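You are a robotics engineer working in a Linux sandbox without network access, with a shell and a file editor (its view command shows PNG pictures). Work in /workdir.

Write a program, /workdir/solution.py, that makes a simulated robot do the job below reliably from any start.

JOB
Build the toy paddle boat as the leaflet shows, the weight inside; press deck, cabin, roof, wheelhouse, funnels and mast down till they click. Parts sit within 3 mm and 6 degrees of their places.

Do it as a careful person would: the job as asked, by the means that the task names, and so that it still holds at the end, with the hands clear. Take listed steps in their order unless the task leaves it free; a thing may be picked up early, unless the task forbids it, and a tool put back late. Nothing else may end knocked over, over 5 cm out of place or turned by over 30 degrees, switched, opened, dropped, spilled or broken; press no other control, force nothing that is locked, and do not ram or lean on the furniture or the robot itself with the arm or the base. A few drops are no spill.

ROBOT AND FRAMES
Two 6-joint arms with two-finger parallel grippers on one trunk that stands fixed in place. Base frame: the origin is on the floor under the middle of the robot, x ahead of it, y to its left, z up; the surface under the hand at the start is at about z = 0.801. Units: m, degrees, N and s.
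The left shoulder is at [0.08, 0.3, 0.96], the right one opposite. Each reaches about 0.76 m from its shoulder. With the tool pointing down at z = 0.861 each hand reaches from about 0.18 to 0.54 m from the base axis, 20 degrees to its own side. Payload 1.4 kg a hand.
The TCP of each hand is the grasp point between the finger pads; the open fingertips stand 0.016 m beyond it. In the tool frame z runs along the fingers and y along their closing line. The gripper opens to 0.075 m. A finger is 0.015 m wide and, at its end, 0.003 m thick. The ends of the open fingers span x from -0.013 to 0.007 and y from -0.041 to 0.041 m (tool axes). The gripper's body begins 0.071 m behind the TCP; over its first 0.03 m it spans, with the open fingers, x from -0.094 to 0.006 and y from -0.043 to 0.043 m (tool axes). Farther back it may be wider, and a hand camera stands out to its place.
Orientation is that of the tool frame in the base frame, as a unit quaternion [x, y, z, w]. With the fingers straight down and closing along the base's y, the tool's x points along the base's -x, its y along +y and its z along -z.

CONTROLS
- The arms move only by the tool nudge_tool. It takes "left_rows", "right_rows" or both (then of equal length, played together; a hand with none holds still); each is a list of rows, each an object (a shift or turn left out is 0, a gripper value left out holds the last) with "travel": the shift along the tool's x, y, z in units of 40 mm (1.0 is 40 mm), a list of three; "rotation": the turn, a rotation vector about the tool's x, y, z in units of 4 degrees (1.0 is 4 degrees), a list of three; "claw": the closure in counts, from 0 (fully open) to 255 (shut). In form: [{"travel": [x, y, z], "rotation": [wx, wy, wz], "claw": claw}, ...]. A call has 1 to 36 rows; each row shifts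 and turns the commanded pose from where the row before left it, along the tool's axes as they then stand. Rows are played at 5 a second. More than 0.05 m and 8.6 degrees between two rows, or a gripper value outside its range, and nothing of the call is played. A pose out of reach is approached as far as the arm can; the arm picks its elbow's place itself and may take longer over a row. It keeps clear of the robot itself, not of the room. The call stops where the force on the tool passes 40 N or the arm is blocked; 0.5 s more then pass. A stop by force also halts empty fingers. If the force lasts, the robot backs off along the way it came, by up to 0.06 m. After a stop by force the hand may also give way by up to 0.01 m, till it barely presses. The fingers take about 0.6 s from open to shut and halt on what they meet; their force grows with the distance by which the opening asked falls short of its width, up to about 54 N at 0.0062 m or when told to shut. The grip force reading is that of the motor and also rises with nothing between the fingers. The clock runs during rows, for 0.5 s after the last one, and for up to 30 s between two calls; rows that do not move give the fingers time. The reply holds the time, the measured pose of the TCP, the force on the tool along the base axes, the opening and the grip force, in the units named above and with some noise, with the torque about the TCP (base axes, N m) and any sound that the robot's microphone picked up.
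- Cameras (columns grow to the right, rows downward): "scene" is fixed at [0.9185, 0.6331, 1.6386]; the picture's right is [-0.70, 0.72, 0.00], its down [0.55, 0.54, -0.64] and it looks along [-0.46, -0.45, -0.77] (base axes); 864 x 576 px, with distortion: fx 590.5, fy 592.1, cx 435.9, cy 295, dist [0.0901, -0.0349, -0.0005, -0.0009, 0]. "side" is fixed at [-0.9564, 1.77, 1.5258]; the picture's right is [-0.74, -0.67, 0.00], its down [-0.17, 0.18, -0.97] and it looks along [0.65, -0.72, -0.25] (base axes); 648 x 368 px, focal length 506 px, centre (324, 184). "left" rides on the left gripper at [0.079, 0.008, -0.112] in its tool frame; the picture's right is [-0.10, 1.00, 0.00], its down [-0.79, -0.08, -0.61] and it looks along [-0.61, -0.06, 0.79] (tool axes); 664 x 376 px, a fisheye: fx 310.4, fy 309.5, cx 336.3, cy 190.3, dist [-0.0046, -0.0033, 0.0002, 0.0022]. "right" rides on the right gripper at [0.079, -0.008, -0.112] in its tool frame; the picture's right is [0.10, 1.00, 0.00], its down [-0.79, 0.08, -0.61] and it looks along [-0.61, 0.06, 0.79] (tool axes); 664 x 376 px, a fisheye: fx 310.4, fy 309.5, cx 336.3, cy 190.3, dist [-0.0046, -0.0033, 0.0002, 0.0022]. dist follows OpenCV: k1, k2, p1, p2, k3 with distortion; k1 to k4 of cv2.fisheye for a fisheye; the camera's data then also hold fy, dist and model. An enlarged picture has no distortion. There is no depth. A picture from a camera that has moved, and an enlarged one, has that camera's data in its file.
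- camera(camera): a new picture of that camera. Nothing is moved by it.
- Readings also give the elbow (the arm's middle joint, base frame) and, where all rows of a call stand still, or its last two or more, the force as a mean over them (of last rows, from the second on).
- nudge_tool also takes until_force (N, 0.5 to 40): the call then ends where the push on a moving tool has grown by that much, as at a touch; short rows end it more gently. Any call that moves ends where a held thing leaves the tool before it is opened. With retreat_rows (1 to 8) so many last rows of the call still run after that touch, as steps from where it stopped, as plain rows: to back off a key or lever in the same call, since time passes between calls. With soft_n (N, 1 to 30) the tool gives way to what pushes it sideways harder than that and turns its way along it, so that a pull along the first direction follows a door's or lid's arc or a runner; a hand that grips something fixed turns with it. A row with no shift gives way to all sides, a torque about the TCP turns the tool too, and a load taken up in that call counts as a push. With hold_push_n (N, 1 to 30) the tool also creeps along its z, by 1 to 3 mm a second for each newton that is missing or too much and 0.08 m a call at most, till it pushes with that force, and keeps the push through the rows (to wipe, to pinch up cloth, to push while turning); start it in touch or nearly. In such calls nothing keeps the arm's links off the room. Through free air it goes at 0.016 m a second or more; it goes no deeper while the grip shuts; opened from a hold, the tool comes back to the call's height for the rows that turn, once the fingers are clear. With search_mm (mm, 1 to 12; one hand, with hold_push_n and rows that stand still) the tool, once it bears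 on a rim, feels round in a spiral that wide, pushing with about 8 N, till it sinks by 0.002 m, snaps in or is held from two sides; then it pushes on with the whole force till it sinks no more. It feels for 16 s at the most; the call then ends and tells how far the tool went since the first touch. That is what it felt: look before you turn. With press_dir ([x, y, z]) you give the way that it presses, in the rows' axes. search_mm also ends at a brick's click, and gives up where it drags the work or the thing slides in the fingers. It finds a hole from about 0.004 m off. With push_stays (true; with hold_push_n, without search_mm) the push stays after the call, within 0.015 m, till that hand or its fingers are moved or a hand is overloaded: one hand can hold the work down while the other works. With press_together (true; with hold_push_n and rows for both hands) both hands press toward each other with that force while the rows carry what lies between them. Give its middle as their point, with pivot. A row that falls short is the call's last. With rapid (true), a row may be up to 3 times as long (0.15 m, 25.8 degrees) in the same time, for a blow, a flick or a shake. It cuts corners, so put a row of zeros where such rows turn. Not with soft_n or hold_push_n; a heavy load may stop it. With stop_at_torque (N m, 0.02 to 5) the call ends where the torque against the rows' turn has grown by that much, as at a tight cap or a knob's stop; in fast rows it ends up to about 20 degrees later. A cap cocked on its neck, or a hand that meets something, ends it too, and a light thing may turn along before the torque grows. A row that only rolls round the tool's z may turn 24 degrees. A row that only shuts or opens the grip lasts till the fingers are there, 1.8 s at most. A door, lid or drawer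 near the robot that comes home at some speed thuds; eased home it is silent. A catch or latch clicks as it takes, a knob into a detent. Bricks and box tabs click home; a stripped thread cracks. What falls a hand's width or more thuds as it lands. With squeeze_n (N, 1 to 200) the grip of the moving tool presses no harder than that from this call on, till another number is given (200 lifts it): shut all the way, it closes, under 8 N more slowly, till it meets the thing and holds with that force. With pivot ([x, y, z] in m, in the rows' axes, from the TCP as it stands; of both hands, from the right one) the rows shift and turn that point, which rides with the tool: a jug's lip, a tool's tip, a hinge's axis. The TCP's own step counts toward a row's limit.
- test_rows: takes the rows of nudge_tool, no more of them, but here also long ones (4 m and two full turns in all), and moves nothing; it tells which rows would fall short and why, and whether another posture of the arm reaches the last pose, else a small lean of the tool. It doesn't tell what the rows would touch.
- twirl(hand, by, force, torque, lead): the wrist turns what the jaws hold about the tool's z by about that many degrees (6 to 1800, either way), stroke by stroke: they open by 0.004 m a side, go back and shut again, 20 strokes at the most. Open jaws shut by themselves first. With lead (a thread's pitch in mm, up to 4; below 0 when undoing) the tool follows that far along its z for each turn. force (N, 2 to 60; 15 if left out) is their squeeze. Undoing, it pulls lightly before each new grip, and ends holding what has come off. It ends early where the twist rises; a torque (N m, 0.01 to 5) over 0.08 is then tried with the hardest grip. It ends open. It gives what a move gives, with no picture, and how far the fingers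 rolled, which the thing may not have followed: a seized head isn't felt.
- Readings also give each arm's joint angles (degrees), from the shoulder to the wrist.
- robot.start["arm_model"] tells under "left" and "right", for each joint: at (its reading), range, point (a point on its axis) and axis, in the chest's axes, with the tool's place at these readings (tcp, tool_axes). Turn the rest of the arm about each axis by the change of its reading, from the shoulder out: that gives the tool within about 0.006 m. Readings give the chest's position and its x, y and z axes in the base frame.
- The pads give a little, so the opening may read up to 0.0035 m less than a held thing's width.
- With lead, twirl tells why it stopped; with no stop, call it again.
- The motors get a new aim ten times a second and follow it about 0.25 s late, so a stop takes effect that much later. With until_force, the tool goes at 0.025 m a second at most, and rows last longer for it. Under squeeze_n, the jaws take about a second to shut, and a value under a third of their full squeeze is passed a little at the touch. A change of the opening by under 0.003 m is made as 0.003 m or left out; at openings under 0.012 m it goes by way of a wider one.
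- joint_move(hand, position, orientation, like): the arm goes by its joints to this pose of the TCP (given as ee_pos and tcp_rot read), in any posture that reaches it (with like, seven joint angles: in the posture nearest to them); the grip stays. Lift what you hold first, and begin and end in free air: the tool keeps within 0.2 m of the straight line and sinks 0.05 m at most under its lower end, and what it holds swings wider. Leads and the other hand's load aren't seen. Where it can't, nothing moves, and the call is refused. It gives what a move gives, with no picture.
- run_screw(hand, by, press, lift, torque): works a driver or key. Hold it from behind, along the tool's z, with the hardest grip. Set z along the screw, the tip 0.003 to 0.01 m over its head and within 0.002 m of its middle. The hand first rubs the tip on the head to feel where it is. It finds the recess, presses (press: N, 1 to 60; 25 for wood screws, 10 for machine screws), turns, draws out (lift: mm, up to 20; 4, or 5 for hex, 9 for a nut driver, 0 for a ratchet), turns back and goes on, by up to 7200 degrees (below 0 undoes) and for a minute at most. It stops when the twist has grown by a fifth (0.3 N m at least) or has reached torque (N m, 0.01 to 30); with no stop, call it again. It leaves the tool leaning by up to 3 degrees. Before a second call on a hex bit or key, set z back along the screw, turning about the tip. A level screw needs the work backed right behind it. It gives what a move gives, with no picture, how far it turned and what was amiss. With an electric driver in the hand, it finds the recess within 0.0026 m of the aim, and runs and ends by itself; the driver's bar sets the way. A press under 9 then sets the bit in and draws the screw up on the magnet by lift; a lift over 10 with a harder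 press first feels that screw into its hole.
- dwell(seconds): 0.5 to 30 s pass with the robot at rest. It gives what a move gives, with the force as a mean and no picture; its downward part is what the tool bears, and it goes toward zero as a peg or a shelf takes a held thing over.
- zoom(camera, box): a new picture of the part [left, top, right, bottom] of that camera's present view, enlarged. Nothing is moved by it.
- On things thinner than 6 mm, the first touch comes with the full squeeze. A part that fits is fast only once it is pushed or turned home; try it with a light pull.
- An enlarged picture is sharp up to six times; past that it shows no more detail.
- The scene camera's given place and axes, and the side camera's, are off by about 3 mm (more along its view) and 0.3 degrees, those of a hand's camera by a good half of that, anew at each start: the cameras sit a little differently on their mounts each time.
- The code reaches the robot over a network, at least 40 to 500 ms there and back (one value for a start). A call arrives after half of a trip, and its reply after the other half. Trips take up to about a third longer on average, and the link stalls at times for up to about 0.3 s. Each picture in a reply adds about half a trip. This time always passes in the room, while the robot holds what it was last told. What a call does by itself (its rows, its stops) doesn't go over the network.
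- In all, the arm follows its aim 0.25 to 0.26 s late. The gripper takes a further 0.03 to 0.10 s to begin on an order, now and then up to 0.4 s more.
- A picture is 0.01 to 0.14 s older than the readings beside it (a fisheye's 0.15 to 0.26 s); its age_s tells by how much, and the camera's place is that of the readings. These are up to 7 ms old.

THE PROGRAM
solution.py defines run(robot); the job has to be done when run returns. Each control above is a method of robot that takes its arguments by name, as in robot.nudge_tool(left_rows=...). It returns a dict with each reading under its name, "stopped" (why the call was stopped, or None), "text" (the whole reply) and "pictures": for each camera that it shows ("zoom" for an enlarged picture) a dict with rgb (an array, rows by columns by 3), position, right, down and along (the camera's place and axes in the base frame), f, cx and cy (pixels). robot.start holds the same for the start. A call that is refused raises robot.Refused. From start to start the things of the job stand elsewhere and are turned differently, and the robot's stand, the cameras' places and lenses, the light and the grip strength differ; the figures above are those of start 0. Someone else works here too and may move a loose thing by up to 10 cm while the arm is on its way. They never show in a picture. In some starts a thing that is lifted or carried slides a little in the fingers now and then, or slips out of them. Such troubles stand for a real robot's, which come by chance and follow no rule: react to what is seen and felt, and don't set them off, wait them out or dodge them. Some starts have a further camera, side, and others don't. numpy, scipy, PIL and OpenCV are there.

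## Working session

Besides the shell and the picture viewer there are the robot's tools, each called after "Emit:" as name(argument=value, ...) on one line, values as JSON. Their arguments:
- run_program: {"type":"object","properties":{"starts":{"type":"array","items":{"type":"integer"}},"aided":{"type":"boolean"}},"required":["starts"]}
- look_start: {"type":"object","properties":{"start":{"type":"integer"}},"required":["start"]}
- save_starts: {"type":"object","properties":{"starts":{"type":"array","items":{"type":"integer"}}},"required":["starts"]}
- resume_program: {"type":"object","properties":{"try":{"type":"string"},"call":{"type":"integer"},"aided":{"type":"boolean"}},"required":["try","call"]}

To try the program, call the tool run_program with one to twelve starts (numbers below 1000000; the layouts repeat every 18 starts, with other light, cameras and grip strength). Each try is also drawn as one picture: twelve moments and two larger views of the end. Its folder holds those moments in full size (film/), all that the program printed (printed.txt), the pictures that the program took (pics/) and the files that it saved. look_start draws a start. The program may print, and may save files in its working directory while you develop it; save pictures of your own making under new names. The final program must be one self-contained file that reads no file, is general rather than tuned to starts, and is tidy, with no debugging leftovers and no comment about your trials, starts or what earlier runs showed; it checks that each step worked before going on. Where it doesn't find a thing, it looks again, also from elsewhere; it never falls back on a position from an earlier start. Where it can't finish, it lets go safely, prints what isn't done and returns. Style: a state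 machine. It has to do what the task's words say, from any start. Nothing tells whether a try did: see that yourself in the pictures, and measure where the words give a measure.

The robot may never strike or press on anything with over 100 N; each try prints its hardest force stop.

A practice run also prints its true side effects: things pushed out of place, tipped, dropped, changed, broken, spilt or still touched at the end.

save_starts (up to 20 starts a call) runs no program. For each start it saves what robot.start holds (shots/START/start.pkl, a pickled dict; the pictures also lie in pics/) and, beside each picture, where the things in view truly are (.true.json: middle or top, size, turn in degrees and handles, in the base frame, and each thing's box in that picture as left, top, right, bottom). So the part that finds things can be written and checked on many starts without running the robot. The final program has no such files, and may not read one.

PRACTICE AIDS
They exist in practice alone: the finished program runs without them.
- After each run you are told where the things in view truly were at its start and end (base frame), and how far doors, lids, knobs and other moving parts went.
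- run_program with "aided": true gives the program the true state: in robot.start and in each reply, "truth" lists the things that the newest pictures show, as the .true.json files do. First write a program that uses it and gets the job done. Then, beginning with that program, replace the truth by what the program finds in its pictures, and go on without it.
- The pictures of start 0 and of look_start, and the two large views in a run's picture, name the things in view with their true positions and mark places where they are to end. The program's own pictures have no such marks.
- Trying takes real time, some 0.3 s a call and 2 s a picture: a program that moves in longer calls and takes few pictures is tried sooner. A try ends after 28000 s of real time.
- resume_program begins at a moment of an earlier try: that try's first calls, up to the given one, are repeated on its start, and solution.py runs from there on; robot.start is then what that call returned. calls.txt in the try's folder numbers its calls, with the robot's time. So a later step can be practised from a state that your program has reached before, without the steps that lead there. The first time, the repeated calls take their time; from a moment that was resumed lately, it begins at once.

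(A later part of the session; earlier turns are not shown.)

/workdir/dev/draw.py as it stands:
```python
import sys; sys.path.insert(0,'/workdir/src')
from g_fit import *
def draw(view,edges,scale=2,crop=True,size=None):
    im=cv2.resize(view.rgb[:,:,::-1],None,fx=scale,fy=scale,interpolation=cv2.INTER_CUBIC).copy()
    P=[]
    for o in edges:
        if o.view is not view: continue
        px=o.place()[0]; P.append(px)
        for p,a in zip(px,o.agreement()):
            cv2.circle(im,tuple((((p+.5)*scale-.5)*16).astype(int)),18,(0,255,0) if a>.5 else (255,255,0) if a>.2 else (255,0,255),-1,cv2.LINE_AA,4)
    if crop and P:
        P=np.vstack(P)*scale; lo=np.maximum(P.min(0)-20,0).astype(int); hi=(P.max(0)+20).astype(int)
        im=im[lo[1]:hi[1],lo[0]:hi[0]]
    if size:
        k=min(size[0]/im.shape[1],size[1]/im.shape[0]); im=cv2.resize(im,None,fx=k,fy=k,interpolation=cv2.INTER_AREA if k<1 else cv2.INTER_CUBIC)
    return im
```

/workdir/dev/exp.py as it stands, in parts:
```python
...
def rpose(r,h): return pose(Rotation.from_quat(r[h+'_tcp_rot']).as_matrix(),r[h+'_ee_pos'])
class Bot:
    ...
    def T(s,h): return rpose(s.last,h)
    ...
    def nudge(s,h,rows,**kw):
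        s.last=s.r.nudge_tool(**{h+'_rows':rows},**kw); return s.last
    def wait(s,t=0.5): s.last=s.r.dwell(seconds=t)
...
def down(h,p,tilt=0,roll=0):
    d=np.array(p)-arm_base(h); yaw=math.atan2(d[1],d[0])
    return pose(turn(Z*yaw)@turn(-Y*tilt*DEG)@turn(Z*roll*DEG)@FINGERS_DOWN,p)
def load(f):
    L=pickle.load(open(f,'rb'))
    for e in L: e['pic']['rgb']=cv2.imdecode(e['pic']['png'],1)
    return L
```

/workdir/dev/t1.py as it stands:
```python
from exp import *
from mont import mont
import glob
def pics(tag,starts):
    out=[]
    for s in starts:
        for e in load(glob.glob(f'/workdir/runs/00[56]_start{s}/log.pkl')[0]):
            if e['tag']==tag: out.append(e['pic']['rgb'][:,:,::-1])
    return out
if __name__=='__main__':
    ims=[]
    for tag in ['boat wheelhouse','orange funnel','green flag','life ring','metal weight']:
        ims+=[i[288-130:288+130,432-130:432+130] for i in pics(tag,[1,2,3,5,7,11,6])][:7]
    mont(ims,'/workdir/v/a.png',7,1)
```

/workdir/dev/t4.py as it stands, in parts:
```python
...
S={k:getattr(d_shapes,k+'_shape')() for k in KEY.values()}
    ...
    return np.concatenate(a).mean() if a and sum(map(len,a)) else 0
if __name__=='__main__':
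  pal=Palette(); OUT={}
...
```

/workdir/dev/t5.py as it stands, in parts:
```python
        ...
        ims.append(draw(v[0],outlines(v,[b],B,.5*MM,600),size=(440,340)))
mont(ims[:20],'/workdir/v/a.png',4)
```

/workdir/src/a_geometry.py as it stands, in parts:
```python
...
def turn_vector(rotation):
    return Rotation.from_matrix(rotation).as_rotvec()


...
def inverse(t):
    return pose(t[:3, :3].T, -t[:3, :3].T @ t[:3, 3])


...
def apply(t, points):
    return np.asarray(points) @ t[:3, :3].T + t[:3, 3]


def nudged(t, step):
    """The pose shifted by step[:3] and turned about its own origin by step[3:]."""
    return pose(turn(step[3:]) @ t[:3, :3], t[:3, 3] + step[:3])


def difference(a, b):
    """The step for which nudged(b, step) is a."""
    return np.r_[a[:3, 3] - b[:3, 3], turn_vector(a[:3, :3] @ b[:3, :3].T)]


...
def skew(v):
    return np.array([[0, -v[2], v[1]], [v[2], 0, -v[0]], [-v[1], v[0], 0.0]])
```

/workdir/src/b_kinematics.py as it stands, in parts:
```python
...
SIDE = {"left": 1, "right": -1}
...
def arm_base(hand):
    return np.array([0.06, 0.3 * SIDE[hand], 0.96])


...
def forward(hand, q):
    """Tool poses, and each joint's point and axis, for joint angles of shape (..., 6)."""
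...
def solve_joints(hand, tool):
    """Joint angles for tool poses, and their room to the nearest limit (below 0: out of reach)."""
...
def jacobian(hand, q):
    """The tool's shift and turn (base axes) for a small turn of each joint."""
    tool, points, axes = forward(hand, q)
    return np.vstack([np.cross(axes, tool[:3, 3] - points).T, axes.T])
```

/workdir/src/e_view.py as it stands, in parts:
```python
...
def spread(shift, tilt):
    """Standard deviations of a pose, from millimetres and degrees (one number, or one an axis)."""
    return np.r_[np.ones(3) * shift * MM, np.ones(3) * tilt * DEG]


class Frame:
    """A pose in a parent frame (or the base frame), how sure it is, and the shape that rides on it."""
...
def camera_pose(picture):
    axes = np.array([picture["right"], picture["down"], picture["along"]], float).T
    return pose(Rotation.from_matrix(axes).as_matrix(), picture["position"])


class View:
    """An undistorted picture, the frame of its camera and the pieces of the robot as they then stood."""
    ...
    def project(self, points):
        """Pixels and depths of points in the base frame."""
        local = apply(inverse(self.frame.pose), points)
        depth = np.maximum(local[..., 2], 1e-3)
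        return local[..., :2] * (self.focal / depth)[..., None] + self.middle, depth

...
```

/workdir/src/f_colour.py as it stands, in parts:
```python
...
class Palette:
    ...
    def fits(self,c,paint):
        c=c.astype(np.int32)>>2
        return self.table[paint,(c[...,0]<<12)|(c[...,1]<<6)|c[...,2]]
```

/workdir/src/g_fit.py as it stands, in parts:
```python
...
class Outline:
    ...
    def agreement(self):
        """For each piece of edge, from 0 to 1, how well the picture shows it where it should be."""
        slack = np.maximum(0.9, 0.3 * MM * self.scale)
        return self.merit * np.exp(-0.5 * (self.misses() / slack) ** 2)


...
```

View /workdir/v/grip.png

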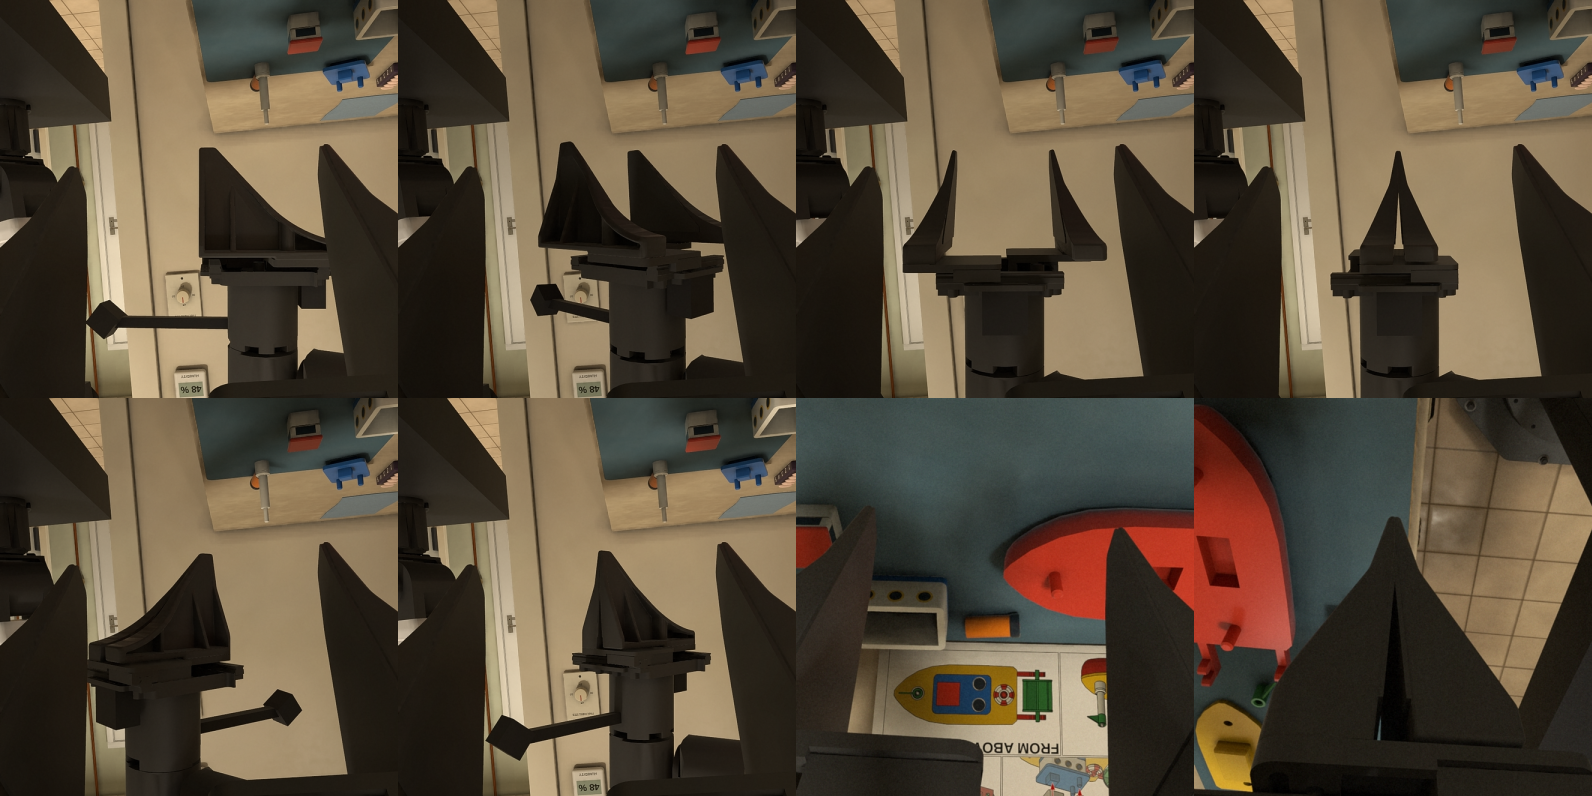

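```bash
cd /workdir/dev && cat > t7.py <<'EOF'
# register the hand pictures of run 007 against the known parts
from t4 import *
F=pickle.load(open('/workdir/data/fits.pkl','rb')); pal=Palette(); rng=np.random.default_rng(0)
s=int(sys.argv[1])
L=load(f'/workdir/runs/007_start{s}/log.pkl')
B=[Frame(p['pose'],shape=S[p['k']]) for p in F[s]['parts'] if p['q']>.25]
OUT=[]; last={}
def score(e): 
    a=np.concatenate([o.agreement()[o.border] for o in e]+[np.zeros(5)]); return a.mean(),len(a)
for i,e in enumerate(L):
    if e['tag'] not in('cal','small'): continue
    h=e['cam']; T=rpose(e['read'],h); C=camera_pose(e['pic']); mount=inverse(T)@C
    hand=Frame(T,sigma=spread(8,3)); cam=Frame(mount,hand); v=View(e['pic'],cam,pal)
    best=(-1,)
    for k in range(8):
        hand.local=T@last[h] if (h in last and k==0) else nudged(T,rng.normal(size=6)*spread(5,2)*(k>1))
        ed,cov=fit([v],B,[hand],B,(20,14,8,4,2,1,.5)); sc=score(ed)
        if sc[0]>best[0]: best=(sc[0],sc[1],hand.local,cov,k)
        if sc[0]>.45: break
    d=difference(best[2],T); q=solve_joints(h,T)[0]
    if '-v' in sys.argv: print(i,h[0],e['tag'],'%.2f %d %d'%(best[0],best[1],best[4]),d[:3]/MM,d[3:]/DEG,np.degrees(q).round())
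    OUT.append(dict(i=i,h=h,tag=e['tag'],T=T,true=best[2],cov=best[3],sc=best[0],q=q,mount=mount,jq=e['read'][h+'_joint angles']))
pickle.dump(OUT,open(f'/workdir/data/cal{s}.pkl','wb'))
EOF
(python t7.py 5 & python t7.py 3 -v | sort -k2,2 -s | head -46; wait; python t7.py 7)
```

```text
0 l cal 0.46 899 0 [-3.08 -2.07 -0.34] [-1.06 -2.08  2.29] [-24.   0. 111.  57.  -2. -59.]
2 l small 0.46 897 0 [-3.25 -3.45 -0.05] [-0.96 -1.98  2.09] [-24.   1. 110.  58.  -2. -59.]
4 l small 0.46 898 0 [-2.48 -2.02 -0.07] [-0.98 -2.01  2.3 ] [-24.   0. 111.  57.  -2. -59.]
6 l small 0.46 896 0 [-3.37 -3.21  0.03] [-1.   -2.05  2.07] [-23.  -1. 112.  57.  -2. -60.]
8 l small 0.47 896 0 [-3.   -2.12  0.09] [-1.06 -2.01  2.26] [-24.  -0. 111.  57.  -2. -59.]
10 l small 0.49 896 0 [-3.11 -2.21 -0.27] [-1.06 -2.06  2.23] [-24.  -0. 110.  59.  -2. -59.]
12 l small 0.47 905 0 [-3.02 -2.53 -0.  ] [-1.08 -1.98  2.22] [-24.  -0. 111.  57.  -2. -59.]
14 l cal 0.47 869 0 [-3.92 -4.31 -3.05] [-0.7  -2.14  2.25] [-34.  10.  98.  69.  -7. -39.]
16 l cal 0.49 791 0 [-1.05 -3.32 -4.54] [-0.96 -2.82  2.1 ] [-23.   8. 103.  70.   7.   6.]
18 l cal 0.47 794 0 [ 0.69 -1.44 -4.32] [-0.58 -2.68  2.14] [-15.  22.  87.  77.   1.  12.]
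20 l cal 0.35 873 3 [-2.92  0.23  0.88] [-0.82 -2.23  2.26] [-13. -15. 124.  59.  -3. -91.]
22 l cal 0.45 885 0 [-3.29 -0.14 -0.34] [-0.26 -2.32  2.03] [  -9.    3.  108.   66.   -9. -102.]
24 l cal 0.50 884 0 [-2.64 -0.15  1.02] [-0.91 -2.18  2.13] [  -9.    9.   96.   59.   -6. -100.]
26 l cal 0.41 959 3 [-2.18 -0.98 -1.3 ] [-1.18 -2.42  2.18] [-17.  13.  98.  59.   3. -56.]
28 l small 0.42 967 3 [-2.66 -2.73 -1.32] [-1.14 -2.49  1.93] [-17.  15.  96.  59.   3. -56.]
30 l small 0.40 963 5 [-1.85 -1.38 -1.25] [-1.17 -2.18  2.15] [-17.  14.  98.  59.   3. -56.]
32 l small 0.40 953 2 [-2.38 -1.95 -1.33] [-1.09 -2.38  1.98] [-16.  13.  98.  59.   3. -57.]
34 l small 0.41 945 5 [-2.11 -0.74 -1.5 ] [-1.1  -2.42  2.21] [-17.  13.  98.  59.   3. -56.]
36 l small 0.42 945 0 [-2.26 -0.7  -1.23] [-1.09 -2.3   2.22] [-17.  13.  97.  61.   3. -56.]
38 l small 0.41 950 2 [-2.33 -0.73 -1.33] [-1.15 -2.39  2.2 ] [-17.  13.  98.  60.   3. -56.]
40 l cal 0.50 907 0 [-1.94 -1.99  0.52] [-0.97 -1.91  2.15] [-17.   1. 107.  56.  -5. -57.]
42 l cal 0.52 656 0 [2.29 2.67 3.92] [-1.14 -1.2   1.7 ] [ -6.   2. 107.  46. -14.  99.]
44 l cal 0.41 954 2 [-3.82 -2.62  1.34] [-2.08 -2.04  1.8 ] [-32.  -6. 122.  35.  14. -65.]
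46 l cal 0.49 879 0 [-0.24 -2.75 -1.77] [-0.74 -2.13  2.03] [-18.  16.  85.  73.  -1.   1.]
48 l cal 0.47 656 0 [ 0.18  1.67 -2.17] [-0.33 -2.41  2.22] [  1.  18.  89.  69.  -3. -21.]
50 l cal 0.39 572 5 [1.35 3.41 3.71] [-1.43 -1.22  1.76] [ -9.   6. 112.  33. -19.  89.]
52 l cal 0.47 858 0 [ 0.76 -0.25 -1.84] [-0.63 -2.12  2.2 ] [-10.  14.  89.  69. -11.  18.]
54 l small 0.46 871 0 [ 0.51 -0.71 -1.78] [-0.63 -2.14  2.09] [-10.  16.  86.  70. -11.  18.]
56 l small 0.48 857 0 [ 0.48 -0.15 -1.82] [-0.6  -2.08  2.19] [-11.  15.  88.  69. -11.  18.]
58 l small 0.46 850 0 [ 0.27 -1.07 -1.89] [-0.56 -2.13  1.98] [ -9.  15.  88.  69. -11.  17.]
60 l small 0.47 845 0 [ 0.7   0.07 -2.05] [-0.59 -2.12  2.19] [-11.  15.  88.  69. -10.  18.]
62 l small 0.46 867 0 [ 0.25 -0.52 -1.81] [-0.61 -2.1   2.12] [-11.  15.  87.  71. -10.  18.]
64 l small 0.46 858 0 [ 0.56 -0.41 -1.61] [-0.61 -2.11  2.13] [-11.  15.  88.  70. -10.  18.]
66 l cal 0.43 774 5 [-1.73  2.25  6.23] [-1.44 -1.39  1.53] [ -8. -14. 144.  12. -23.  92.]
68 l cal 0.48 706 0 [-0.31 -0.07 -1.68] [-0.75 -2.69  2.1 ] [-6.  2. 99. 69. -3. 18.]
70 l cal 0.42 733 7 [-4.01  0.4   3.57] [-2.6  -2.46  1.63] [-28. -29. 141.  32.  31. -68.]
72 l cal 0.58 864 0 [-0.23 -0.37  0.25] [-0.8  -2.29  1.98] [ -4.  -3. 111.  56.  -6. -24.]
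74 l cal 0.42 533 0 [-0.92  1.09  1.21] [-1.5  -2.71  1.82] [-10.  -1. 122.  32.  19. -51.]
76 l cal 0.57 702 0 [ 3.82  1.59 -0.22] [-1.11 -1.44  2.11] [-16.  26.  71.  73.  -5.  79.]
78 l cal 0.46 784 0 [-3.93  0.65  4.05] [-1.84 -2.35  1.52] [ -9. -46. 144.  42.   0. -94.]
80 l small 0.48 779 0 [-4.1  1.   4.5] [-1.79 -2.45  1.68] [ -9. -44. 144.  40.   0. -94.]
82 l small 0.47 776 0 [-4.09  1.75  4.38] [-1.83 -2.37  1.76] [ -9. -46. 144.  42.   0. -94.]
84 l small 0.47 755 0 [-3.92  0.98  4.94] [-1.66 -2.44  1.59] [ -6. -47. 144.  42.  -2. -97.]
86 l small 0.47 771 0 [-4.26  1.53  4.69] [-1.86 -2.51  1.75] [ -9. -47. 144.  42.   0. -94.]
88 l small 0.48 756 0 [-4.3   1.17  5.32] [-1.84 -2.7   1.77] [ -9. -46. 143.  43.   0. -94.]
90 l small 0.48 771 0 [-4.14  1.33  4.77] [-1.86 -2.54  1.65] [ -9. -47. 144.  42.   0. -94.]
```

```bash
cd /workdir/dev && cat > t8.py <<'EOF'
from exp import *
from e_view import spread
def sag(h,q):
    tool,p,a=forward(h,q)
    masses=[(1,1.2,(p[1]+p[2])/2),(2,1.0,(p[2]+p[3])/2),(3,.45,p[4]),(5,.9,apply(tool,[-.044,0,-.11]))]
    return np.array([sum(m*9.81*np.dot(a[j],np.cross(c-p[j],-Z)) for k,m,c in masses if k>=j) for j in range(6)])
def design(o,parts):
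    J=jacobian(o['h'],o['q']); T=o['T']; R=T[:3,:3]; c=R@o['mount'][:3,3]
    A={'off':(J,np.ones(6)*2*DEG),'mount':(np.block([[R,skew(c)@R],[np.zeros((3,3)),R]]),spread(2,.2)),
       'world':(np.block([[np.eye(3),-skew(T[:3,3]-[.4,0,.8])],[np.zeros((3,3)),np.eye(3)]]),spread(.5,.05)),
       'base':(np.block([[np.eye(3),-skew(T[:3,3]-arm_base(o['h']))],[np.zeros((3,3)),np.eye(3)]]),spread(10,2)),
       'tool':(np.block([[R,np.zeros((3,3))],[np.zeros((3,3)),R]]),spread(5,2)),
       'sag':(J*sag(o['h'],o['q']),np.ones(6)*.5*DEG),'gain':(J*(o['q']-np.radians([0,20,100,60,0,0])),np.ones(6)*.01)}
    return np.hstack([A[p][0] for p in parts]),np.concatenate([A[p][1] for p in parts])
for s in (3,5,7):
  O=pickle.load(open(f'/workdir/data/cal{s}.pkl','rb'))
  for h in SIDE:
    Q=[o for o in O if o['h']==h and o['sc']>.33 and o['tag']=='cal']
    for parts in (['off','mount','world'],['off','mount','world','sag'],['off','mount','base'],['off','mount','base','sag'],['off','mount','base','sag','gain','tool']):
        H=np.diag(design(Q[0],parts)[1]**-2.); g=0
        for o in Q:
            A=design(o,parts)[0]; J=jacobian(h,o['q']); W=np.linalg.inv(o['cov']*4+J@J.T*(.1*DEG)**2+np.diag(spread(.2,.03)**2)); H+=A.T@W@A; g=g+A.T@W@difference(o['true'],o['T'])
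        x=np.linalg.solve(H,g); r=np.array([difference(o['true'],o['T'])-design(o,parts)[0]@x for o in Q])
        print(s,h,len(Q),'+'.join(parts),'rms',np.sqrt((r**2).mean(0))/spread(1,1))
        if parts==['off','mount','base','sag']:
            for p,v in zip(parts,x.reshape(-1,6)): print('      ',p,v/(spread(1,1) if p in('mount','base') else DEG))
EOF
python t8.py
```

```text
3 left 22 off+mount+world rms [1.01 0.79 1.19 0.18 0.28 0.1 ]
3 left 22 off+mount+world+sag rms [1.01 0.85 0.71 0.17 0.27 0.1 ]
3 left 22 off+mount+base rms [0.86 0.66 0.48 0.14 0.27 0.09]
3 left 22 off+mount+base+sag rms [0.87 0.62 0.47 0.11 0.22 0.1 ]
       off [ 0.05  0.77  0.27 -2.85 -0.15  2.08]
       mount [-1.59 -0.51  3.86 -0.05  0.11 -0.01]
       base [-11.23   3.35   3.08  -0.14  -1.05   0.05]
       sag [0.   0.04 0.   0.41 0.82 0.  ]
3 left 22 off+mount+base+sag+gain+tool rms [0.8  0.64 0.5  0.1  0.23 0.1 ]
3 right 21 off+mount+world rms [1.08 1.19 2.19 0.26 0.3  0.22]
3 right 21 off+mount+world+sag rms [1.19 1.55 1.35 0.23 0.33 0.22]
3 right 21 off+mount+base rms [0.88 0.76 0.95 0.24 0.31 0.19]
3 right 21 off+mount+base+sag rms [0.86 0.74 0.95 0.19 0.29 0.19]
       off [ 0.26 -0.17  0.24 -3.81 -1.25 -1.59]
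       mount [ 0.51  0.56  1.82 -0.01  0.19  0.  ]
       base [-17.04  -0.98   1.73   0.39  -0.32   0.26]
       sag [ 0.    0.03 -0.1   0.59  1.05  0.  ]
3 right 21 off+mount+base+sag+gain+tool rms [0.83 0.75 0.96 0.18 0.3  0.16]
5 left 22 off+mount+world rms [0.58 1.06 0.85 0.23 0.22 0.13]
5 left 22 off+mount+world+sag rms [0.6  1.04 0.83 0.23 0.18 0.13]
5 left 22 off+mount+base rms [0.59 1.05 0.87 0.22 0.23 0.12]
5 left 22 off+mount+base+sag rms [0.59 1.02 0.82 0.22 0.18 0.12]
       off [-0.35  0.31 -1.71  0.39  2.18  1.72]
       mount [-0.43  0.86 -1.14 -0.08 -0.02 -0.04]
       base [-1.46  0.42 -1.57  0.22 -0.65 -0.35]
       sag [0.   0.06 0.24 0.08 0.58 0.  ]
5 left 22 off+mount+base+sag+gain+tool rms [0.59 1.02 0.81 0.21 0.18 0.11]
5 right 21 off+mount+world rms [1.01 1.25 1.25 0.35 0.4  0.24]
5 right 21 off+mount+world+sag rms [1.02 1.34 1.14 0.33 0.35 0.23]
5 right 21 off+mount+base rms [1.06 1.21 1.13 0.34 0.41 0.23]
5 right 21 off+mount+base+sag rms [1.08 1.19 1.06 0.3  0.35 0.23]
       off [ 0.16  0.8  -2.12 -0.44 -0.85 -0.64]
       mount [ 0.62 -0.7   2.65  0.12  0.06  0.02]
       base [-5.48  0.26  0.14  0.27 -0.85  0.16]
       sag [ 0.    0.1   0.24  0.28  1.41 -0.  ]
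5 right 21 off+mount+base+sag+gain+tool rms [0.95 1.18 1.03 0.3  0.36 0.18]
7 left 22 off+mount+world rms [1.08 0.86 0.9  0.23 0.3  0.16]
7 left 22 off+mount+world+sag rms [1.1  0.84 0.76 0.22 0.34 0.15]
7 left 22 off+mount+base rms [1.01 0.99 0.51 0.22 0.32 0.15]
7 left 22 off+mount+base+sag rms [1.   0.99 0.54 0.21 0.3  0.15]
       off [-0.03  1.38 -0.88 -0.42 -0.02 -0.14]
       mount [-0.78  1.29 -1.9   0.11 -0.19 -0.03]
       base [-4.36  1.93  2.93  0.4  -0.29 -0.03]
       sag [ 0.   -0.02  0.01  0.29 -0.33  0.  ]
7 left 22 off+mount+base+sag+gain+tool rms [0.97 0.83 0.57 0.21 0.27 0.14]
7 right 22 off+mount+world rms [1.15 1.13 1.15 0.24 0.43 0.11]
7 right 22 off+mount+world+sag rms [1.14 1.09 1.2  0.2  0.4  0.11]
7 right 22 off+mount+base rms [0.93 1.02 0.98 0.23 0.45 0.11]
7 right 22 off+mount+base+sag rms [0.93 0.97 0.96 0.18 0.41 0.11]
       off [-0.23 -0.4   0.71  1.92  0.67  1.88]
       mount [ 1.25 -0.78  1.31 -0.13  0.01 -0.01]
       base [ 6.52  2.15 -1.53  0.37 -0.53 -0.23]
       sag [ 0.    0.1  -0.19  0.83  1.15 -0.  ]
7 right 22 off+mount+base+sag+gain+tool rms [0.85 0.97 0.98 0.17 0.41 0.11]
```

```bash
cd /workdir/dev && cat > t9.py <<'EOF'
from t4 import *
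import io,contextlib
with contextlib.redirect_stdout(io.StringIO()):
    from t8 import design
def calib(s):
    O=pickle.load(open(f'/workdir/data/cal{s}.pkl','rb')); out={}
    for h in SIDE:
        Q=[o for o in O if o['h']==h and o['sc']>.33 and o['tag']=='cal']; parts=['off','mount','base']
        H=np.diag(design(Q[0],parts)[1]**-2.); g=0
        for o in Q:
            A=design(o,parts)[0]; J=jacobian(h,o['q']); W=np.linalg.inv(o['cov']*4+J@J.T*(.1*DEG)**2+np.diag(spread(.2,.03)**2)); H+=A.T@W@A; g=g+A.T@W@difference(o['true'],o['T'])
        out[h]=(np.linalg.solve(H,g),Q[0]['mount'])
    return out
def hand(C,h,read):
    T=rpose(read,h); x,m=C[h]; y=x.copy(); y[6:12]=0
    return nudged(T,design(dict(h=h,q=solve_joints(h,T)[0],T=T,mount=m),['off','mount','base'])[0]@y), nudged(m,x[6:12])
if __name__=='__main__':
    s=3; C=calib(s); G=[e for e in load(f'/workdir/runs/007_start{s}/log.pkl') if e['tag']=='grip']
    ims=[]
    for i,ax,off in ((0,0,.0375),(6,1,0),(12,1,0)):
        e=G[i]; l,m=hand(C,'left',e['read']); r,_=hand(C,'right',e['read']); v=View(e['pic'],Frame(l@m),None)
        print(e['read']['right_width'])
        k=3; us=np.arange(-100,100 if ax==0 else 60,1/k)+(0 if ax==0 else 20); zs=np.arange(-170,30,1/k)
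        P=np.zeros((len(zs),len(us),3)); P[...,ax]=us*MM; P[...,2]=zs[:,None]*MM; P[...,1-ax]=off
        im=cv2.remap(v.rgb[:,:,::-1],v.project(apply(r,P))[0].astype(np.float32),None,cv2.INTER_CUBIC)
        im=(255*(im/255.)**.55).astype(np.uint8)
        for u in range(-100,100,20):
            c=int((u-us[0])*k); cv2.line(im,(c,0),(c,999),(0,200,0),1); cv2.putText(im,str(u),(c,12),0,.4,(0,0,255))
        for z in range(-160,30,20):
            c=int((z-zs[0])*k); cv2.line(im,(0,c),(999,c),(0,200,0),1); cv2.putText(im,str(z),(0,c),0,.4,(0,0,255))
        ims.append(im)
    cv2.imwrite('/workdir/v/a.png',np.hstack(ims))
EOF
python t9.py
```

```text
0.075
0.075
0.0
```

View /workdir/v/a.png

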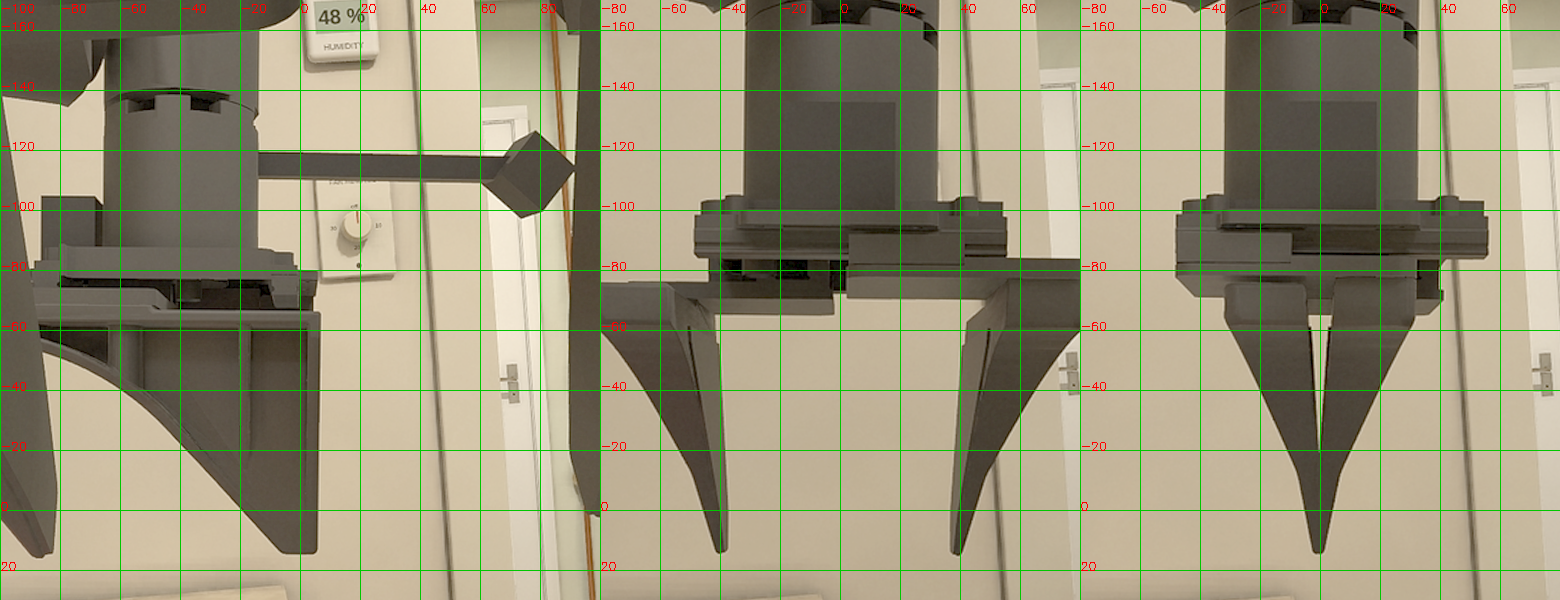

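```bash
cd /workdir
cat > solution.py <<'EOF'
import sys; sys.path.insert(0,'/workdir/dev')
from exp import *
def run(robot):
    sys.stdout=open('out.txt','w')
    b=Bot(robot); h='left'
    T=down(h,[.42,.15,.93],20)
    for k in range(2):
        b.last=robot.joint_move(hand=h,position=list(T[:3,3]),orientation=list(Rotation.from_matrix(T[:3,:3]).as_quat()))
        print('jm',b.last['clock'],difference(b.T(h),T)/np.r_[[MM]*3,[DEG]*3]); 
    print(b.last['text'][:900])
    q0=solve_joints(h,T)[0]; cmd=[T]
    def play(qs,tag,**kw):
        rows=[]
        for q in qs:
            P=forward(h,q)[0]; d=inverse(cmd[0])@P; cmd[0]=P
            rows.append({'travel':list(d[:3,3]/.04),'rotation':list(turn_vector(d[:3,:3])/DEG/4)})
        b.nudge(h,rows,**kw)
        print(tag,'%.1f'%b.last['clock'],'cmd',np.degrees(qs[-1]-q0),'lag',np.degrees(solve_joints(h,b.T(h))[0]-qs[-1]),(b.T(h)-cmd[0])[:3,3]/MM,np.array(b.last[h+'_force']),b.last['stopped'] or '')
    s=np.array([1,1,-1,1,1,1])*DEG
    for u in (3,3,3,2.7,2.4,2.1,1.8,1.5,1,0,0,0,.3,.6,.9,1.2,2):
        play([q0+s*u],'step')
    b.wait(5); play([q0+s*2],'after wait')
    for k in range(2):
        play([q0+s*u for u in (3,3,2,1,0,0)],'from+')
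        play([q0+s*u for u in (-3,-3,-2,-1,0,0)],'from-')
        play([q0+s*u for u in (1.5,1.5,-1.2,-1.2,.9,.9,-.7,-.7,.5,.5,-.35,-.35,.2,.2,-.1,0)],'dither')
    play([q0+s*1],'until',until_force=10); play([q0],'until',until_force=10)
    play([q0+s*1],'soft',soft_n=5); play([q0],'soft',soft_n=5)
    play([q0+s*u for u in (3,3,2,1,0,0)],'from+')
    sys.stdout.flush()
EOF
```

```text
(no output)
```

Emit:
run_program(starts=[3,5,7,9], aided=true)

```text
start 3: the program ran to its end; ended at 42 s after 32 calls; force stops 0; side effects: none; picture: runs/008_start3/film.png
truly, at the start (base frame, m): boat hull middle [0.411, -0.018, 0.837], turned -88.0 degrees; metal weight middle [0.321, 0.042, 0.82], turned -179.0 degrees; paddle wheel middle [0.35, 0.266, 0.831], turned -88.0 degrees; green flag middle [0.405, 0.14, 0.818], turned -126.0 degrees; life ring middle [0.302, 0.11, 0.814], turned -32.0 degrees; boat deck middle [0.45, 0.263, 0.819], turned -88.0 degrees; boat cabin middle [0.478, -0.203, 0.826], turned -88.0 degrees; cabin roof middle [0.506, -0.436, 0.823], turned 113.0 degrees; boat wheelhouse middle [0.409, -0.257, 0.824], turned 4.0 degrees; orange funnel middle [0.38, -0.434, 0.819], turned 85.0 degrees; orange funnel middle [0.497, -0.128, 0.819], turned -80.0 degrees; boat mast middle [0.38, -0.391, 0.85], turned -88.0 degrees; spare toothbrush head middle [0.561, 0.286, 0.839], turned -88.0 degrees; spare toothbrush head middle [0.562, 0.256, 0.839], turned -88.0 degrees; tweezers middle [0.568, 0.362, 0.804], turned -8.0 degrees; dabber dish middle [0.593, -0.298, 0.892], slid to -0.0 (shut 0.0, open 0.004)
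truly, at the end (base frame, m): boat hull middle [0.411, -0.018, 0.837], turned -88.0 degrees; metal weight middle [0.321, 0.042, 0.82], turned -179.0 degrees; paddle wheel middle [0.35, 0.266, 0.831], turned -88.0 degrees; green flag middle [0.405, 0.14, 0.818], turned -126.0 degrees; life ring middle [0.302, 0.11, 0.814], turned -32.0 degrees; boat deck middle [0.45, 0.263, 0.819], turned -88.0 degrees; boat cabin middle [0.478, -0.203, 0.826], turned -88.0 degrees; cabin roof middle [0.506, -0.436, 0.823], turned 113.0 degrees; boat wheelhouse middle [0.409, -0.257, 0.824], turned 4.0 degrees; orange funnel middle [0.38, -0.434, 0.819], turned 85.0 degrees; orange funnel middle [0.497, -0.128, 0.819], turned -80.0 degrees; boat mast middle [0.38, -0.391, 0.85], turned -88.0 degrees; dabber dish middle [0.593, -0.298, 0.892], slid to -0.0 (shut 0.0, open 0.004); spare toothbrush head middle [0.562, 0.256, 0.839], turned -88.0 degrees; polish remover dabber middle [0.593, -0.298, 0.843], turned -88.0 degrees; boat work board middle [0.406, -0.02, 0.81], turned -88.0 degrees
truly, parts that move: dabber dish slides from 0 (shut) to 4 (open) mm: -0 at the start, -0 to -0 on the way, -0 at the end

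start 5: the program ran to its end; ended at 41 s after 32 calls; force stops 0; side effects: none; picture: runs/008_start5/film.png
truly, at the start (base frame, m): boat hull middle [0.347, -0.153, 0.831], turned -57.0 degrees; metal weight middle [0.321, 0.093, 0.814], turned 52.0 degrees; paddle wheel middle [0.327, 0.156, 0.825], turned -93.0 degrees; green flag middle [0.385, 0.278, 0.812], turned 51.0 degrees; life ring middle [0.396, 0.008, 0.808], turned -173.0 degrees; boat deck middle [0.426, 0.144, 0.813], turned -93.0 degrees; boat cabin middle [0.394, -0.352, 0.82], turned -48.0 degrees; cabin roof middle [0.362, -0.539, 0.817], turned -102.0 degrees; boat wheelhouse middle [0.31, 0.003, 0.818], turned -115.0 degrees; orange funnel middle [0.251, -0.435, 0.813], turned -70.0 degrees; orange funnel middle [0.263, -0.517, 0.813], turned 4.0 degrees; boat mast middle [0.298, -0.502, 0.844], turned -93.0 degrees; dabber dish middle [0.518, -0.428, 0.885], slid to -0.0 (shut 0.0, open 0.004); boat work board middle [0.357, -0.134, 0.804], turned -93.0 degrees; polish remover dabber middle [0.518, -0.428, 0.837], turned -93.0 degrees; pacifier middle [0.558, 0.341, 0.818], turned -93.0 degrees
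truly, at the end (base frame, m): boat hull middle [0.347, -0.153, 0.831], turned -57.0 degrees; metal weight middle [0.321, 0.093, 0.814], turned 52.0 degrees; paddle wheel middle [0.327, 0.156, 0.825], turned -93.0 degrees; green flag middle [0.385, 0.278, 0.812], turned 51.0 degrees; life ring middle [0.396, 0.008, 0.808], turned -173.0 degrees; boat deck middle [0.426, 0.144, 0.813], turned -93.0 degrees; boat cabin middle [0.394, -0.352, 0.82], turned -48.0 degrees; cabin roof middle [0.362, -0.539, 0.817], turned -102.0 degrees; boat wheelhouse middle [0.31, 0.003, 0.818], turned -115.0 degrees; orange funnel middle [0.251, -0.435, 0.813], turned -70.0 degrees; orange funnel middle [0.263, -0.517, 0.813], turned 4.0 degrees; boat mast middle [0.298, -0.502, 0.844], turned -93.0 degrees; spare toothbrush head middle [0.538, 0.157, 0.833], turned -93.0 degrees; spare toothbrush head middle [0.537, 0.127, 0.833], turned -93.0 degrees; tweezers middle [0.552, 0.232, 0.798], turned -13.0 degrees; eyelash curler middle [0.616, 0.213, 0.798], turned 5.0 degrees
truly, parts that move: dabber dish slides from 0 (shut) to 4 (open) mm: -0 at the start, -0 to -0 on the way, -0 at the end

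start 7: the program ran to its end; ended at 53 s after 32 calls; force stops 0; side effects: none; picture: runs/008_start7/film.png
truly, at the start (base frame, m): boat hull middle [0.545, -0.077, 0.826], turned -72.0 degrees; metal weight middle [0.423, -0.064, 0.81], turned -102.0 degrees; paddle wheel middle [0.413, 0.226, 0.821], turned -168.0 degrees; green flag middle [0.416, 0.326, 0.807], turned -99.0 degrees; life ring middle [0.421, 0.032, 0.804], turned -166.0 degrees; boat deck middle [0.532, 0.222, 0.808], turned -82.0 degrees; boat cabin middle [0.545, -0.251, 0.816], turned 4.0 degrees; cabin roof middle [0.582, -0.381, 0.813], turned -88.0 degrees; boat wheelhouse middle [0.432, -0.139, 0.814], turned -30.0 degrees; orange funnel middle [0.485, -0.342, 0.808], turned -69.0 degrees; orange funnel middle [0.54, -0.469, 0.808], turned 169.0 degrees; boat mast middle [0.479, -0.444, 0.839], turned -88.0 degrees; spare toothbrush head middle [0.666, 0.232, 0.829], turned -88.0 degrees; spare toothbrush head middle [0.667, 0.202, 0.829], turned -88.0 degrees; tweezers middle [0.674, 0.308, 0.794], turned -8.0 degrees; pacifier middle [0.67, 0.417, 0.814], turned -88.0 degrees
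truly, at the end (base frame, m): boat hull middle [0.545, -0.077, 0.826], turned -72.0 degrees; metal weight middle [0.423, -0.064, 0.81], turned -102.0 degrees; paddle wheel middle [0.413, 0.226, 0.821], turned -168.0 degrees; green flag middle [0.416, 0.326, 0.807], turned -99.0 degrees; life ring middle [0.421, 0.032, 0.804], turned -166.0 degrees; boat deck middle [0.532, 0.222, 0.808], turned -82.0 degrees; boat cabin middle [0.545, -0.251, 0.816], turned 4.0 degrees; cabin roof middle [0.582, -0.381, 0.813], turned -88.0 degrees; boat wheelhouse middle [0.432, -0.139, 0.814], turned -30.0 degrees; orange funnel middle [0.485, -0.342, 0.808], turned -69.0 degrees; orange funnel middle [0.54, -0.469, 0.808], turned 169.0 degrees; boat mast middle [0.479, -0.444, 0.839], turned -88.0 degrees; spare toothbrush head middle [0.667, 0.202, 0.829], turned -88.0 degrees; boat work board middle [0.508, -0.073, 0.799], turned -88.0 degrees; spare toothbrush head middle [0.666, 0.232, 0.829], turned -88.0 degrees; tweezers middle [0.674, 0.308, 0.794], turned -8.0 degrees

start 9: the program ran to its end; ended at 44 s after 32 calls; force stops 0; side effects: none; picture: runs/008_start9/film.png
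truly, at the start (base frame, m): boat hull middle [0.494, -0.173, 0.843], turned -95.0 degrees; metal weight middle [0.436, -0.035, 0.827], turned -79.0 degrees; paddle wheel middle [0.545, 0.265, 0.834], turned 168.0 degrees; green flag middle [0.473, 0.054, 0.824], turned -54.0 degrees; life ring middle [0.418, 0.178, 0.821], turned -141.0 degrees; boat deck middle [0.57, 0.1, 0.825], turned -95.0 degrees; boat cabin middle [0.521, -0.325, 0.833], turned -10.0 degrees; cabin roof middle [0.546, -0.461, 0.83], turned -96.0 degrees; boat wheelhouse middle [0.419, -0.462, 0.831], turned 146.0 degrees; orange funnel middle [0.477, -0.561, 0.825], turned 164.0 degrees; orange funnel middle [0.473, -0.38, 0.825], turned -14.0 degrees; boat mast middle [0.414, -0.539, 0.856], turned -95.0 degrees; pacifier middle [0.71, 0.292, 0.831], turned -95.0 degrees; makeup drawer middle [0.636, 0.227, 0.666], slid to 0.0 (shut 0.0, open 0.425); tweezers middle [0.7, 0.183, 0.811], turned -15.0 degrees; spare toothbrush head middle [0.683, 0.108, 0.846], turned -95.0 degrees
truly, at the end (base frame, m): boat hull middle [0.494, -0.173, 0.843], turned -95.0 degrees; metal weight middle [0.436, -0.035, 0.827], turned -79.0 degrees; paddle wheel middle [0.545, 0.265, 0.834], turned 168.0 degrees; green flag middle [0.473, 0.054, 0.824], turned -54.0 degrees; life ring middle [0.418, 0.178, 0.821], turned -141.0 degrees; boat deck middle [0.57, 0.1, 0.825], turned -95.0 degrees; boat cabin middle [0.521, -0.325, 0.833], turned -10.0 degrees; cabin roof middle [0.546, -0.461, 0.83], turned -96.0 degrees; boat wheelhouse middle [0.419, -0.462, 0.831], turned 146.0 degrees; orange funnel middle [0.477, -0.561, 0.825], turned 164.0 degrees; orange funnel middle [0.473, -0.38, 0.825],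 turned -14.0 degrees; boat mast middle [0.414, -0.539, 0.856], turned -95.0 degrees; spare toothbrush head middle [0.683, 0.108, 0.846], turned -95.0 degrees; spare toothbrush head middle [0.68, 0.078, 0.846], turned -95.0 degrees; tweezers middle [0.7, 0.183, 0.811], turned -15.0 degrees; pacifier middle [0.71, 0.292, 0.831], turned -95.0 degrees
truly, parts that move: makeup drawer slides from 0 (shut) to 425 (open) mm: 0 at the start, 0 to 0 on the way, 0 at the end
```

```bash
cd /workdir/runs; cat 008_start3/out.txt | sed 's/cmd \[ *\([-0-9.]*\)[^]]*\]/\1/'; for s in 5 7 9; do grep -E "^(jm|from|dither)" 008_start$s/out.txt | sed 's/cmd \[[^]]*\]//' | head -5; done
```

```text
jm 1.1 [ 0.6  -2.6  -0.5  -0.23  0.06 -0.61]
jm 1.9 [-0.4  -2.2  -1.6  -0.21  0.17 -0.62]
clock: 1.9
left_ee_pos: [0.4196, 0.1478, 0.9284]
left_tcp_rot: [0.198, 0.965, -0.037, 0.169]
left_force: [0.5, 0.1, 1.1]
left_moment: [-0.03, 0.01, -0.04]
left_width: 0.075
left_finger_force: 0.1
left_joint angles: [22.8, 18.0, 0.0, 95.3, 46.9, 89.6, -0.2]
left_elbow: [0.1541, 0.2611, 1.211]
right_ee_pos: [0.3913, -0.3026, 0.8843]
right_tcp_rot: [0.001, 1.0, -0.003, -0.014]
right_force: [-0.1, -0.4, 0.3]
right_moment: [-0.04, -0.02, 0.0]
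right_width: 0.075
right_finger_force: 0.1
right_joint angles: [-0.2, 27.1, 0.0, 93.3, 61.3, 90.3, -0.2]
right_elbow: [0.2002, -0.301, 1.195]
chest position: [0.0001, -0.0, 0.9599]
chest axes: [[1.0, 0.0, 0.0], [0.0, 1.0, 0.0], [0.0, 0.0, 1.0]]
step 2.7 3. lag [-0.02 -0.28  0.21 -0.09 -0.18 -0.31] [-0.6  -0.24  0.83] [ 2.1 -1.4  0.8] 
step 3.5 3. lag [-0.04 -0.29  0.23 -0.09 -0.17 -0.29] [-0.7  -0.34  0.83] [-0.2  0.3  0. ] 
step 4.3 3. lag [-0.04 -0.29  0.23 -0.09 -0.17 -0.29] [-0.7  -0.34  0.83] [-0.5  0.4  0.6] 
step 5.1 2.7 lag [ 0.   -0.   -0.13  0.26  0.06  0.05] [-0.4   0.28  0.52] [-0.8  0.2 -1.8] 
step 5.9 2.4 lag [ 0.18  0.2  -0.03 -0.01  0.15  0.02] [ 0.63  1.51 -1.1 ] [-2.1  0.8 -1.6] 
step 6.7 2.1 lag [-0.1   0.36 -0.23  0.09  0.45  0.19] [ 0.67  0.22 -1.22] [ 2.1 -0.7  1. ] 
step 7.5 1.8 lag [ 0.07  0.55 -0.35  0.22  0.25  0.1 ] [ 0.83  0.92 -1.94] [ 1.3 -0.5 -0.4] 
step 8.3 1.5 lag [ 0.05  0.04  0.2  -0.19  0.21  0.04] [ 0.12  0.92 -1.16] [ 0.7 -0.8  0. ] 
step 9.1 1. lag [-0.24  0.55 -0.46  0.42  0.56  0.28] [ 0.09 -0.23 -1.5 ] [ 0.8  0.9 -0.2] 
step 9.9 0. lag [0.23 0.18 0.   0.02 0.19 0.13] [ 0.6  1.9 -1.2] [-2.2 -0.2 -0.4] 
step 10.8 0. lag [ 0.13  0.12  0.13 -0.09  0.09  0.11] [ 0.1  1.1 -1.4] [ 0.  -0.1 -0.2] 
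step 11.6 0. lag [ 0.13  0.12  0.13 -0.09  0.09  0.11] [ 0.1  1.1 -1.4] [ 1.1 -0.3 -0.2] 
step 12.4 0.3 lag [-0.12 -0.03  0.19 -0.03  0.01  0.08] [-1.07 -0.46 -0.77] [-0.5  0.9 -0.3] 
step 13.2 0.6 lag [ 0.01 -0.36  0.48 -0.29 -0.35 -0.16] [-1.23 -0.43  0.06] [-1.3  0.4 -0.6] 
step 14.1 0.9 lag [-0.01 -0.08 -0.05  0.08 -0.36 -0.05] [-0.47 -1.    0.69] [-1.1 -0.2  0.3] 
step 14.8 1.2 lag [-0.17 -0.38  0.3  -0.26 -0.04 -0.01] [-0.59 -1.09  1.12] [-0.8 -0.2  0.5] 
step 15.7 2. lag [ 0.03 -0.35  0.41 -0.42 -0.45 -0.09] [-0.41 -0.95  0.48] [-0.1 -0.6 -1. ] 
after wait 22.1 2. lag [ 0.   -0.33  0.41 -0.43 -0.44 -0.06] [-0.41 -1.15  0.38] [-1.3 -0.1 -0.2] 
from+ 23.9 0. lag [-0.02  0.32 -0.3   0.34  0.45  0.21] [ 0.3  1.  -0.8] [ 0.9 -0.4  0.2] 
from- 25.7 0. lag [-0.11 -0.32  0.3  -0.22 -0.16  0.02] [-0.8 -1.   0.7] [-0.9 -0.1 -0.4] 
dither 29.5 0. lag [-0.15 -0.22  0.4  -0.11  0.13 -0.08] [-1.5 -0.  -0.5] [0.  0.3 0.3] 
from+ 31.3 0. lag [ 0.02  0.35 -0.24  0.36  0.43  0.29] [ 0.   1.3 -1.3] [ 1.2 -0.4 -0.1] 
from- 33.1 0. lag [-0.13 -0.55  0.75 -0.52 -0.55 -0.26] [-2.  -1.6  0.1] [-1.   0.1  0. ] 
dither 37.0 0. lag [-0.04 -0.04  0.39 -0.2  -0.02 -0.04] [-1.1  0.1 -1.6] [ 0.3 -0.1 -0.3] 
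until 37.9 1. lag [-0.22 -0.4   0.45 -0.23 -0.07 -0.11] [-1.51 -1.13  0.5 ] [-3.9  1.6 -0.6] 
until 38.9 0. lag [-0.16  0.32 -0.21  0.27  0.61  0.33] [-0.1  0.5 -1.2] [ 1.  -0.6  0.3] 
soft 39.7 1. lag [-0.33 -0.41  0.4  -0.04  0.05 -0.03] [-2.21 -1.33  0.7 ] [-1.2 -0.7 -0.4] 
soft 40.5 0. lag [-0.05  0.25  0.21 -0.25  0.35  0.12] [ 0.1  0.6 -2.5] [ 2.9 -1.8  0.2] 
from+ 42.3 0. lag [-0.11  0.14  0.24 -0.03  0.52  0.52] [-0.9  0.8 -2.1] [ 0.7 -0.5 -0.1] 
jm 1.1 [ 1.2  -0.3   1.6  -0.04 -0.2   0.01]
jm 1.8 [ 0.9  -0.7   1.7  -0.02 -0.21 -0.1 ]
from+ 22.8  lag [ 0.24  0.34 -0.11  0.08  0.18  0.23] [ 0.8  1.8 -1.7] [ 0.9 -0.5 -0.7] 
from- 24.6  lag [-0.17 -0.34  0.18 -0.19 -0.16 -0.15] [-0.5 -1.4  1.4] [ 3.2 -1.2  1.5] 
dither 28.4  lag [ 0.17 -0.24  0.29 -0.07 -0.26  0.01] [-0.8  0.8  0.1] [0.8 0.1 0.7] 
jm 1.2 [ 0.4  -1.2   1.6  -0.37 -0.25 -0.16]
jm 2.5 [ 0.3  -1.3   1.3  -0.26 -0.28 -0.14]
from+ 31.4  lag [0.02 0.06 0.18 0.17 0.08 0.24] [-1.4  0.8 -1.4] [-0.6 -0.7 -0.1] 
from- 33.6  lag [-0.28 -0.38  0.61 -0.57 -0.01 -0.08] [-1.1 -1.6 -0.2] [-0.2  0.5 -0.4] 
dither 37.8  lag [-0.06 -0.03  0.28  0.01 -0.    0.2 ] [-1.5 -0.  -1.2] [-3.1  1.5 -0.7] 
jm 1.1 [ 0.9  -2.9  -0.1  -0.31  0.08 -0.17]
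jm 1.9 [ 0.9  -2.8  -0.5  -0.26  0.19 -0.28]
from+ 24.7  lag [ 0.05  0.38 -0.15  0.33  0.29  0.29] [-0.4  1.2 -1.9] [ 3.4 -1.7  1.4] 
from- 26.6  lag [-0.16 -0.39  0.31 -0.3  -0.27 -0.16] [-0.7 -1.6  1.2] [-1.1  0.1 -0.7] 
dither 30.4  lag [ 0.08 -0.13  0.3  -0.22  0.13  0.04] [-0.1  1.  -0.5] [ 2.4 -0.6  0.7] 
```

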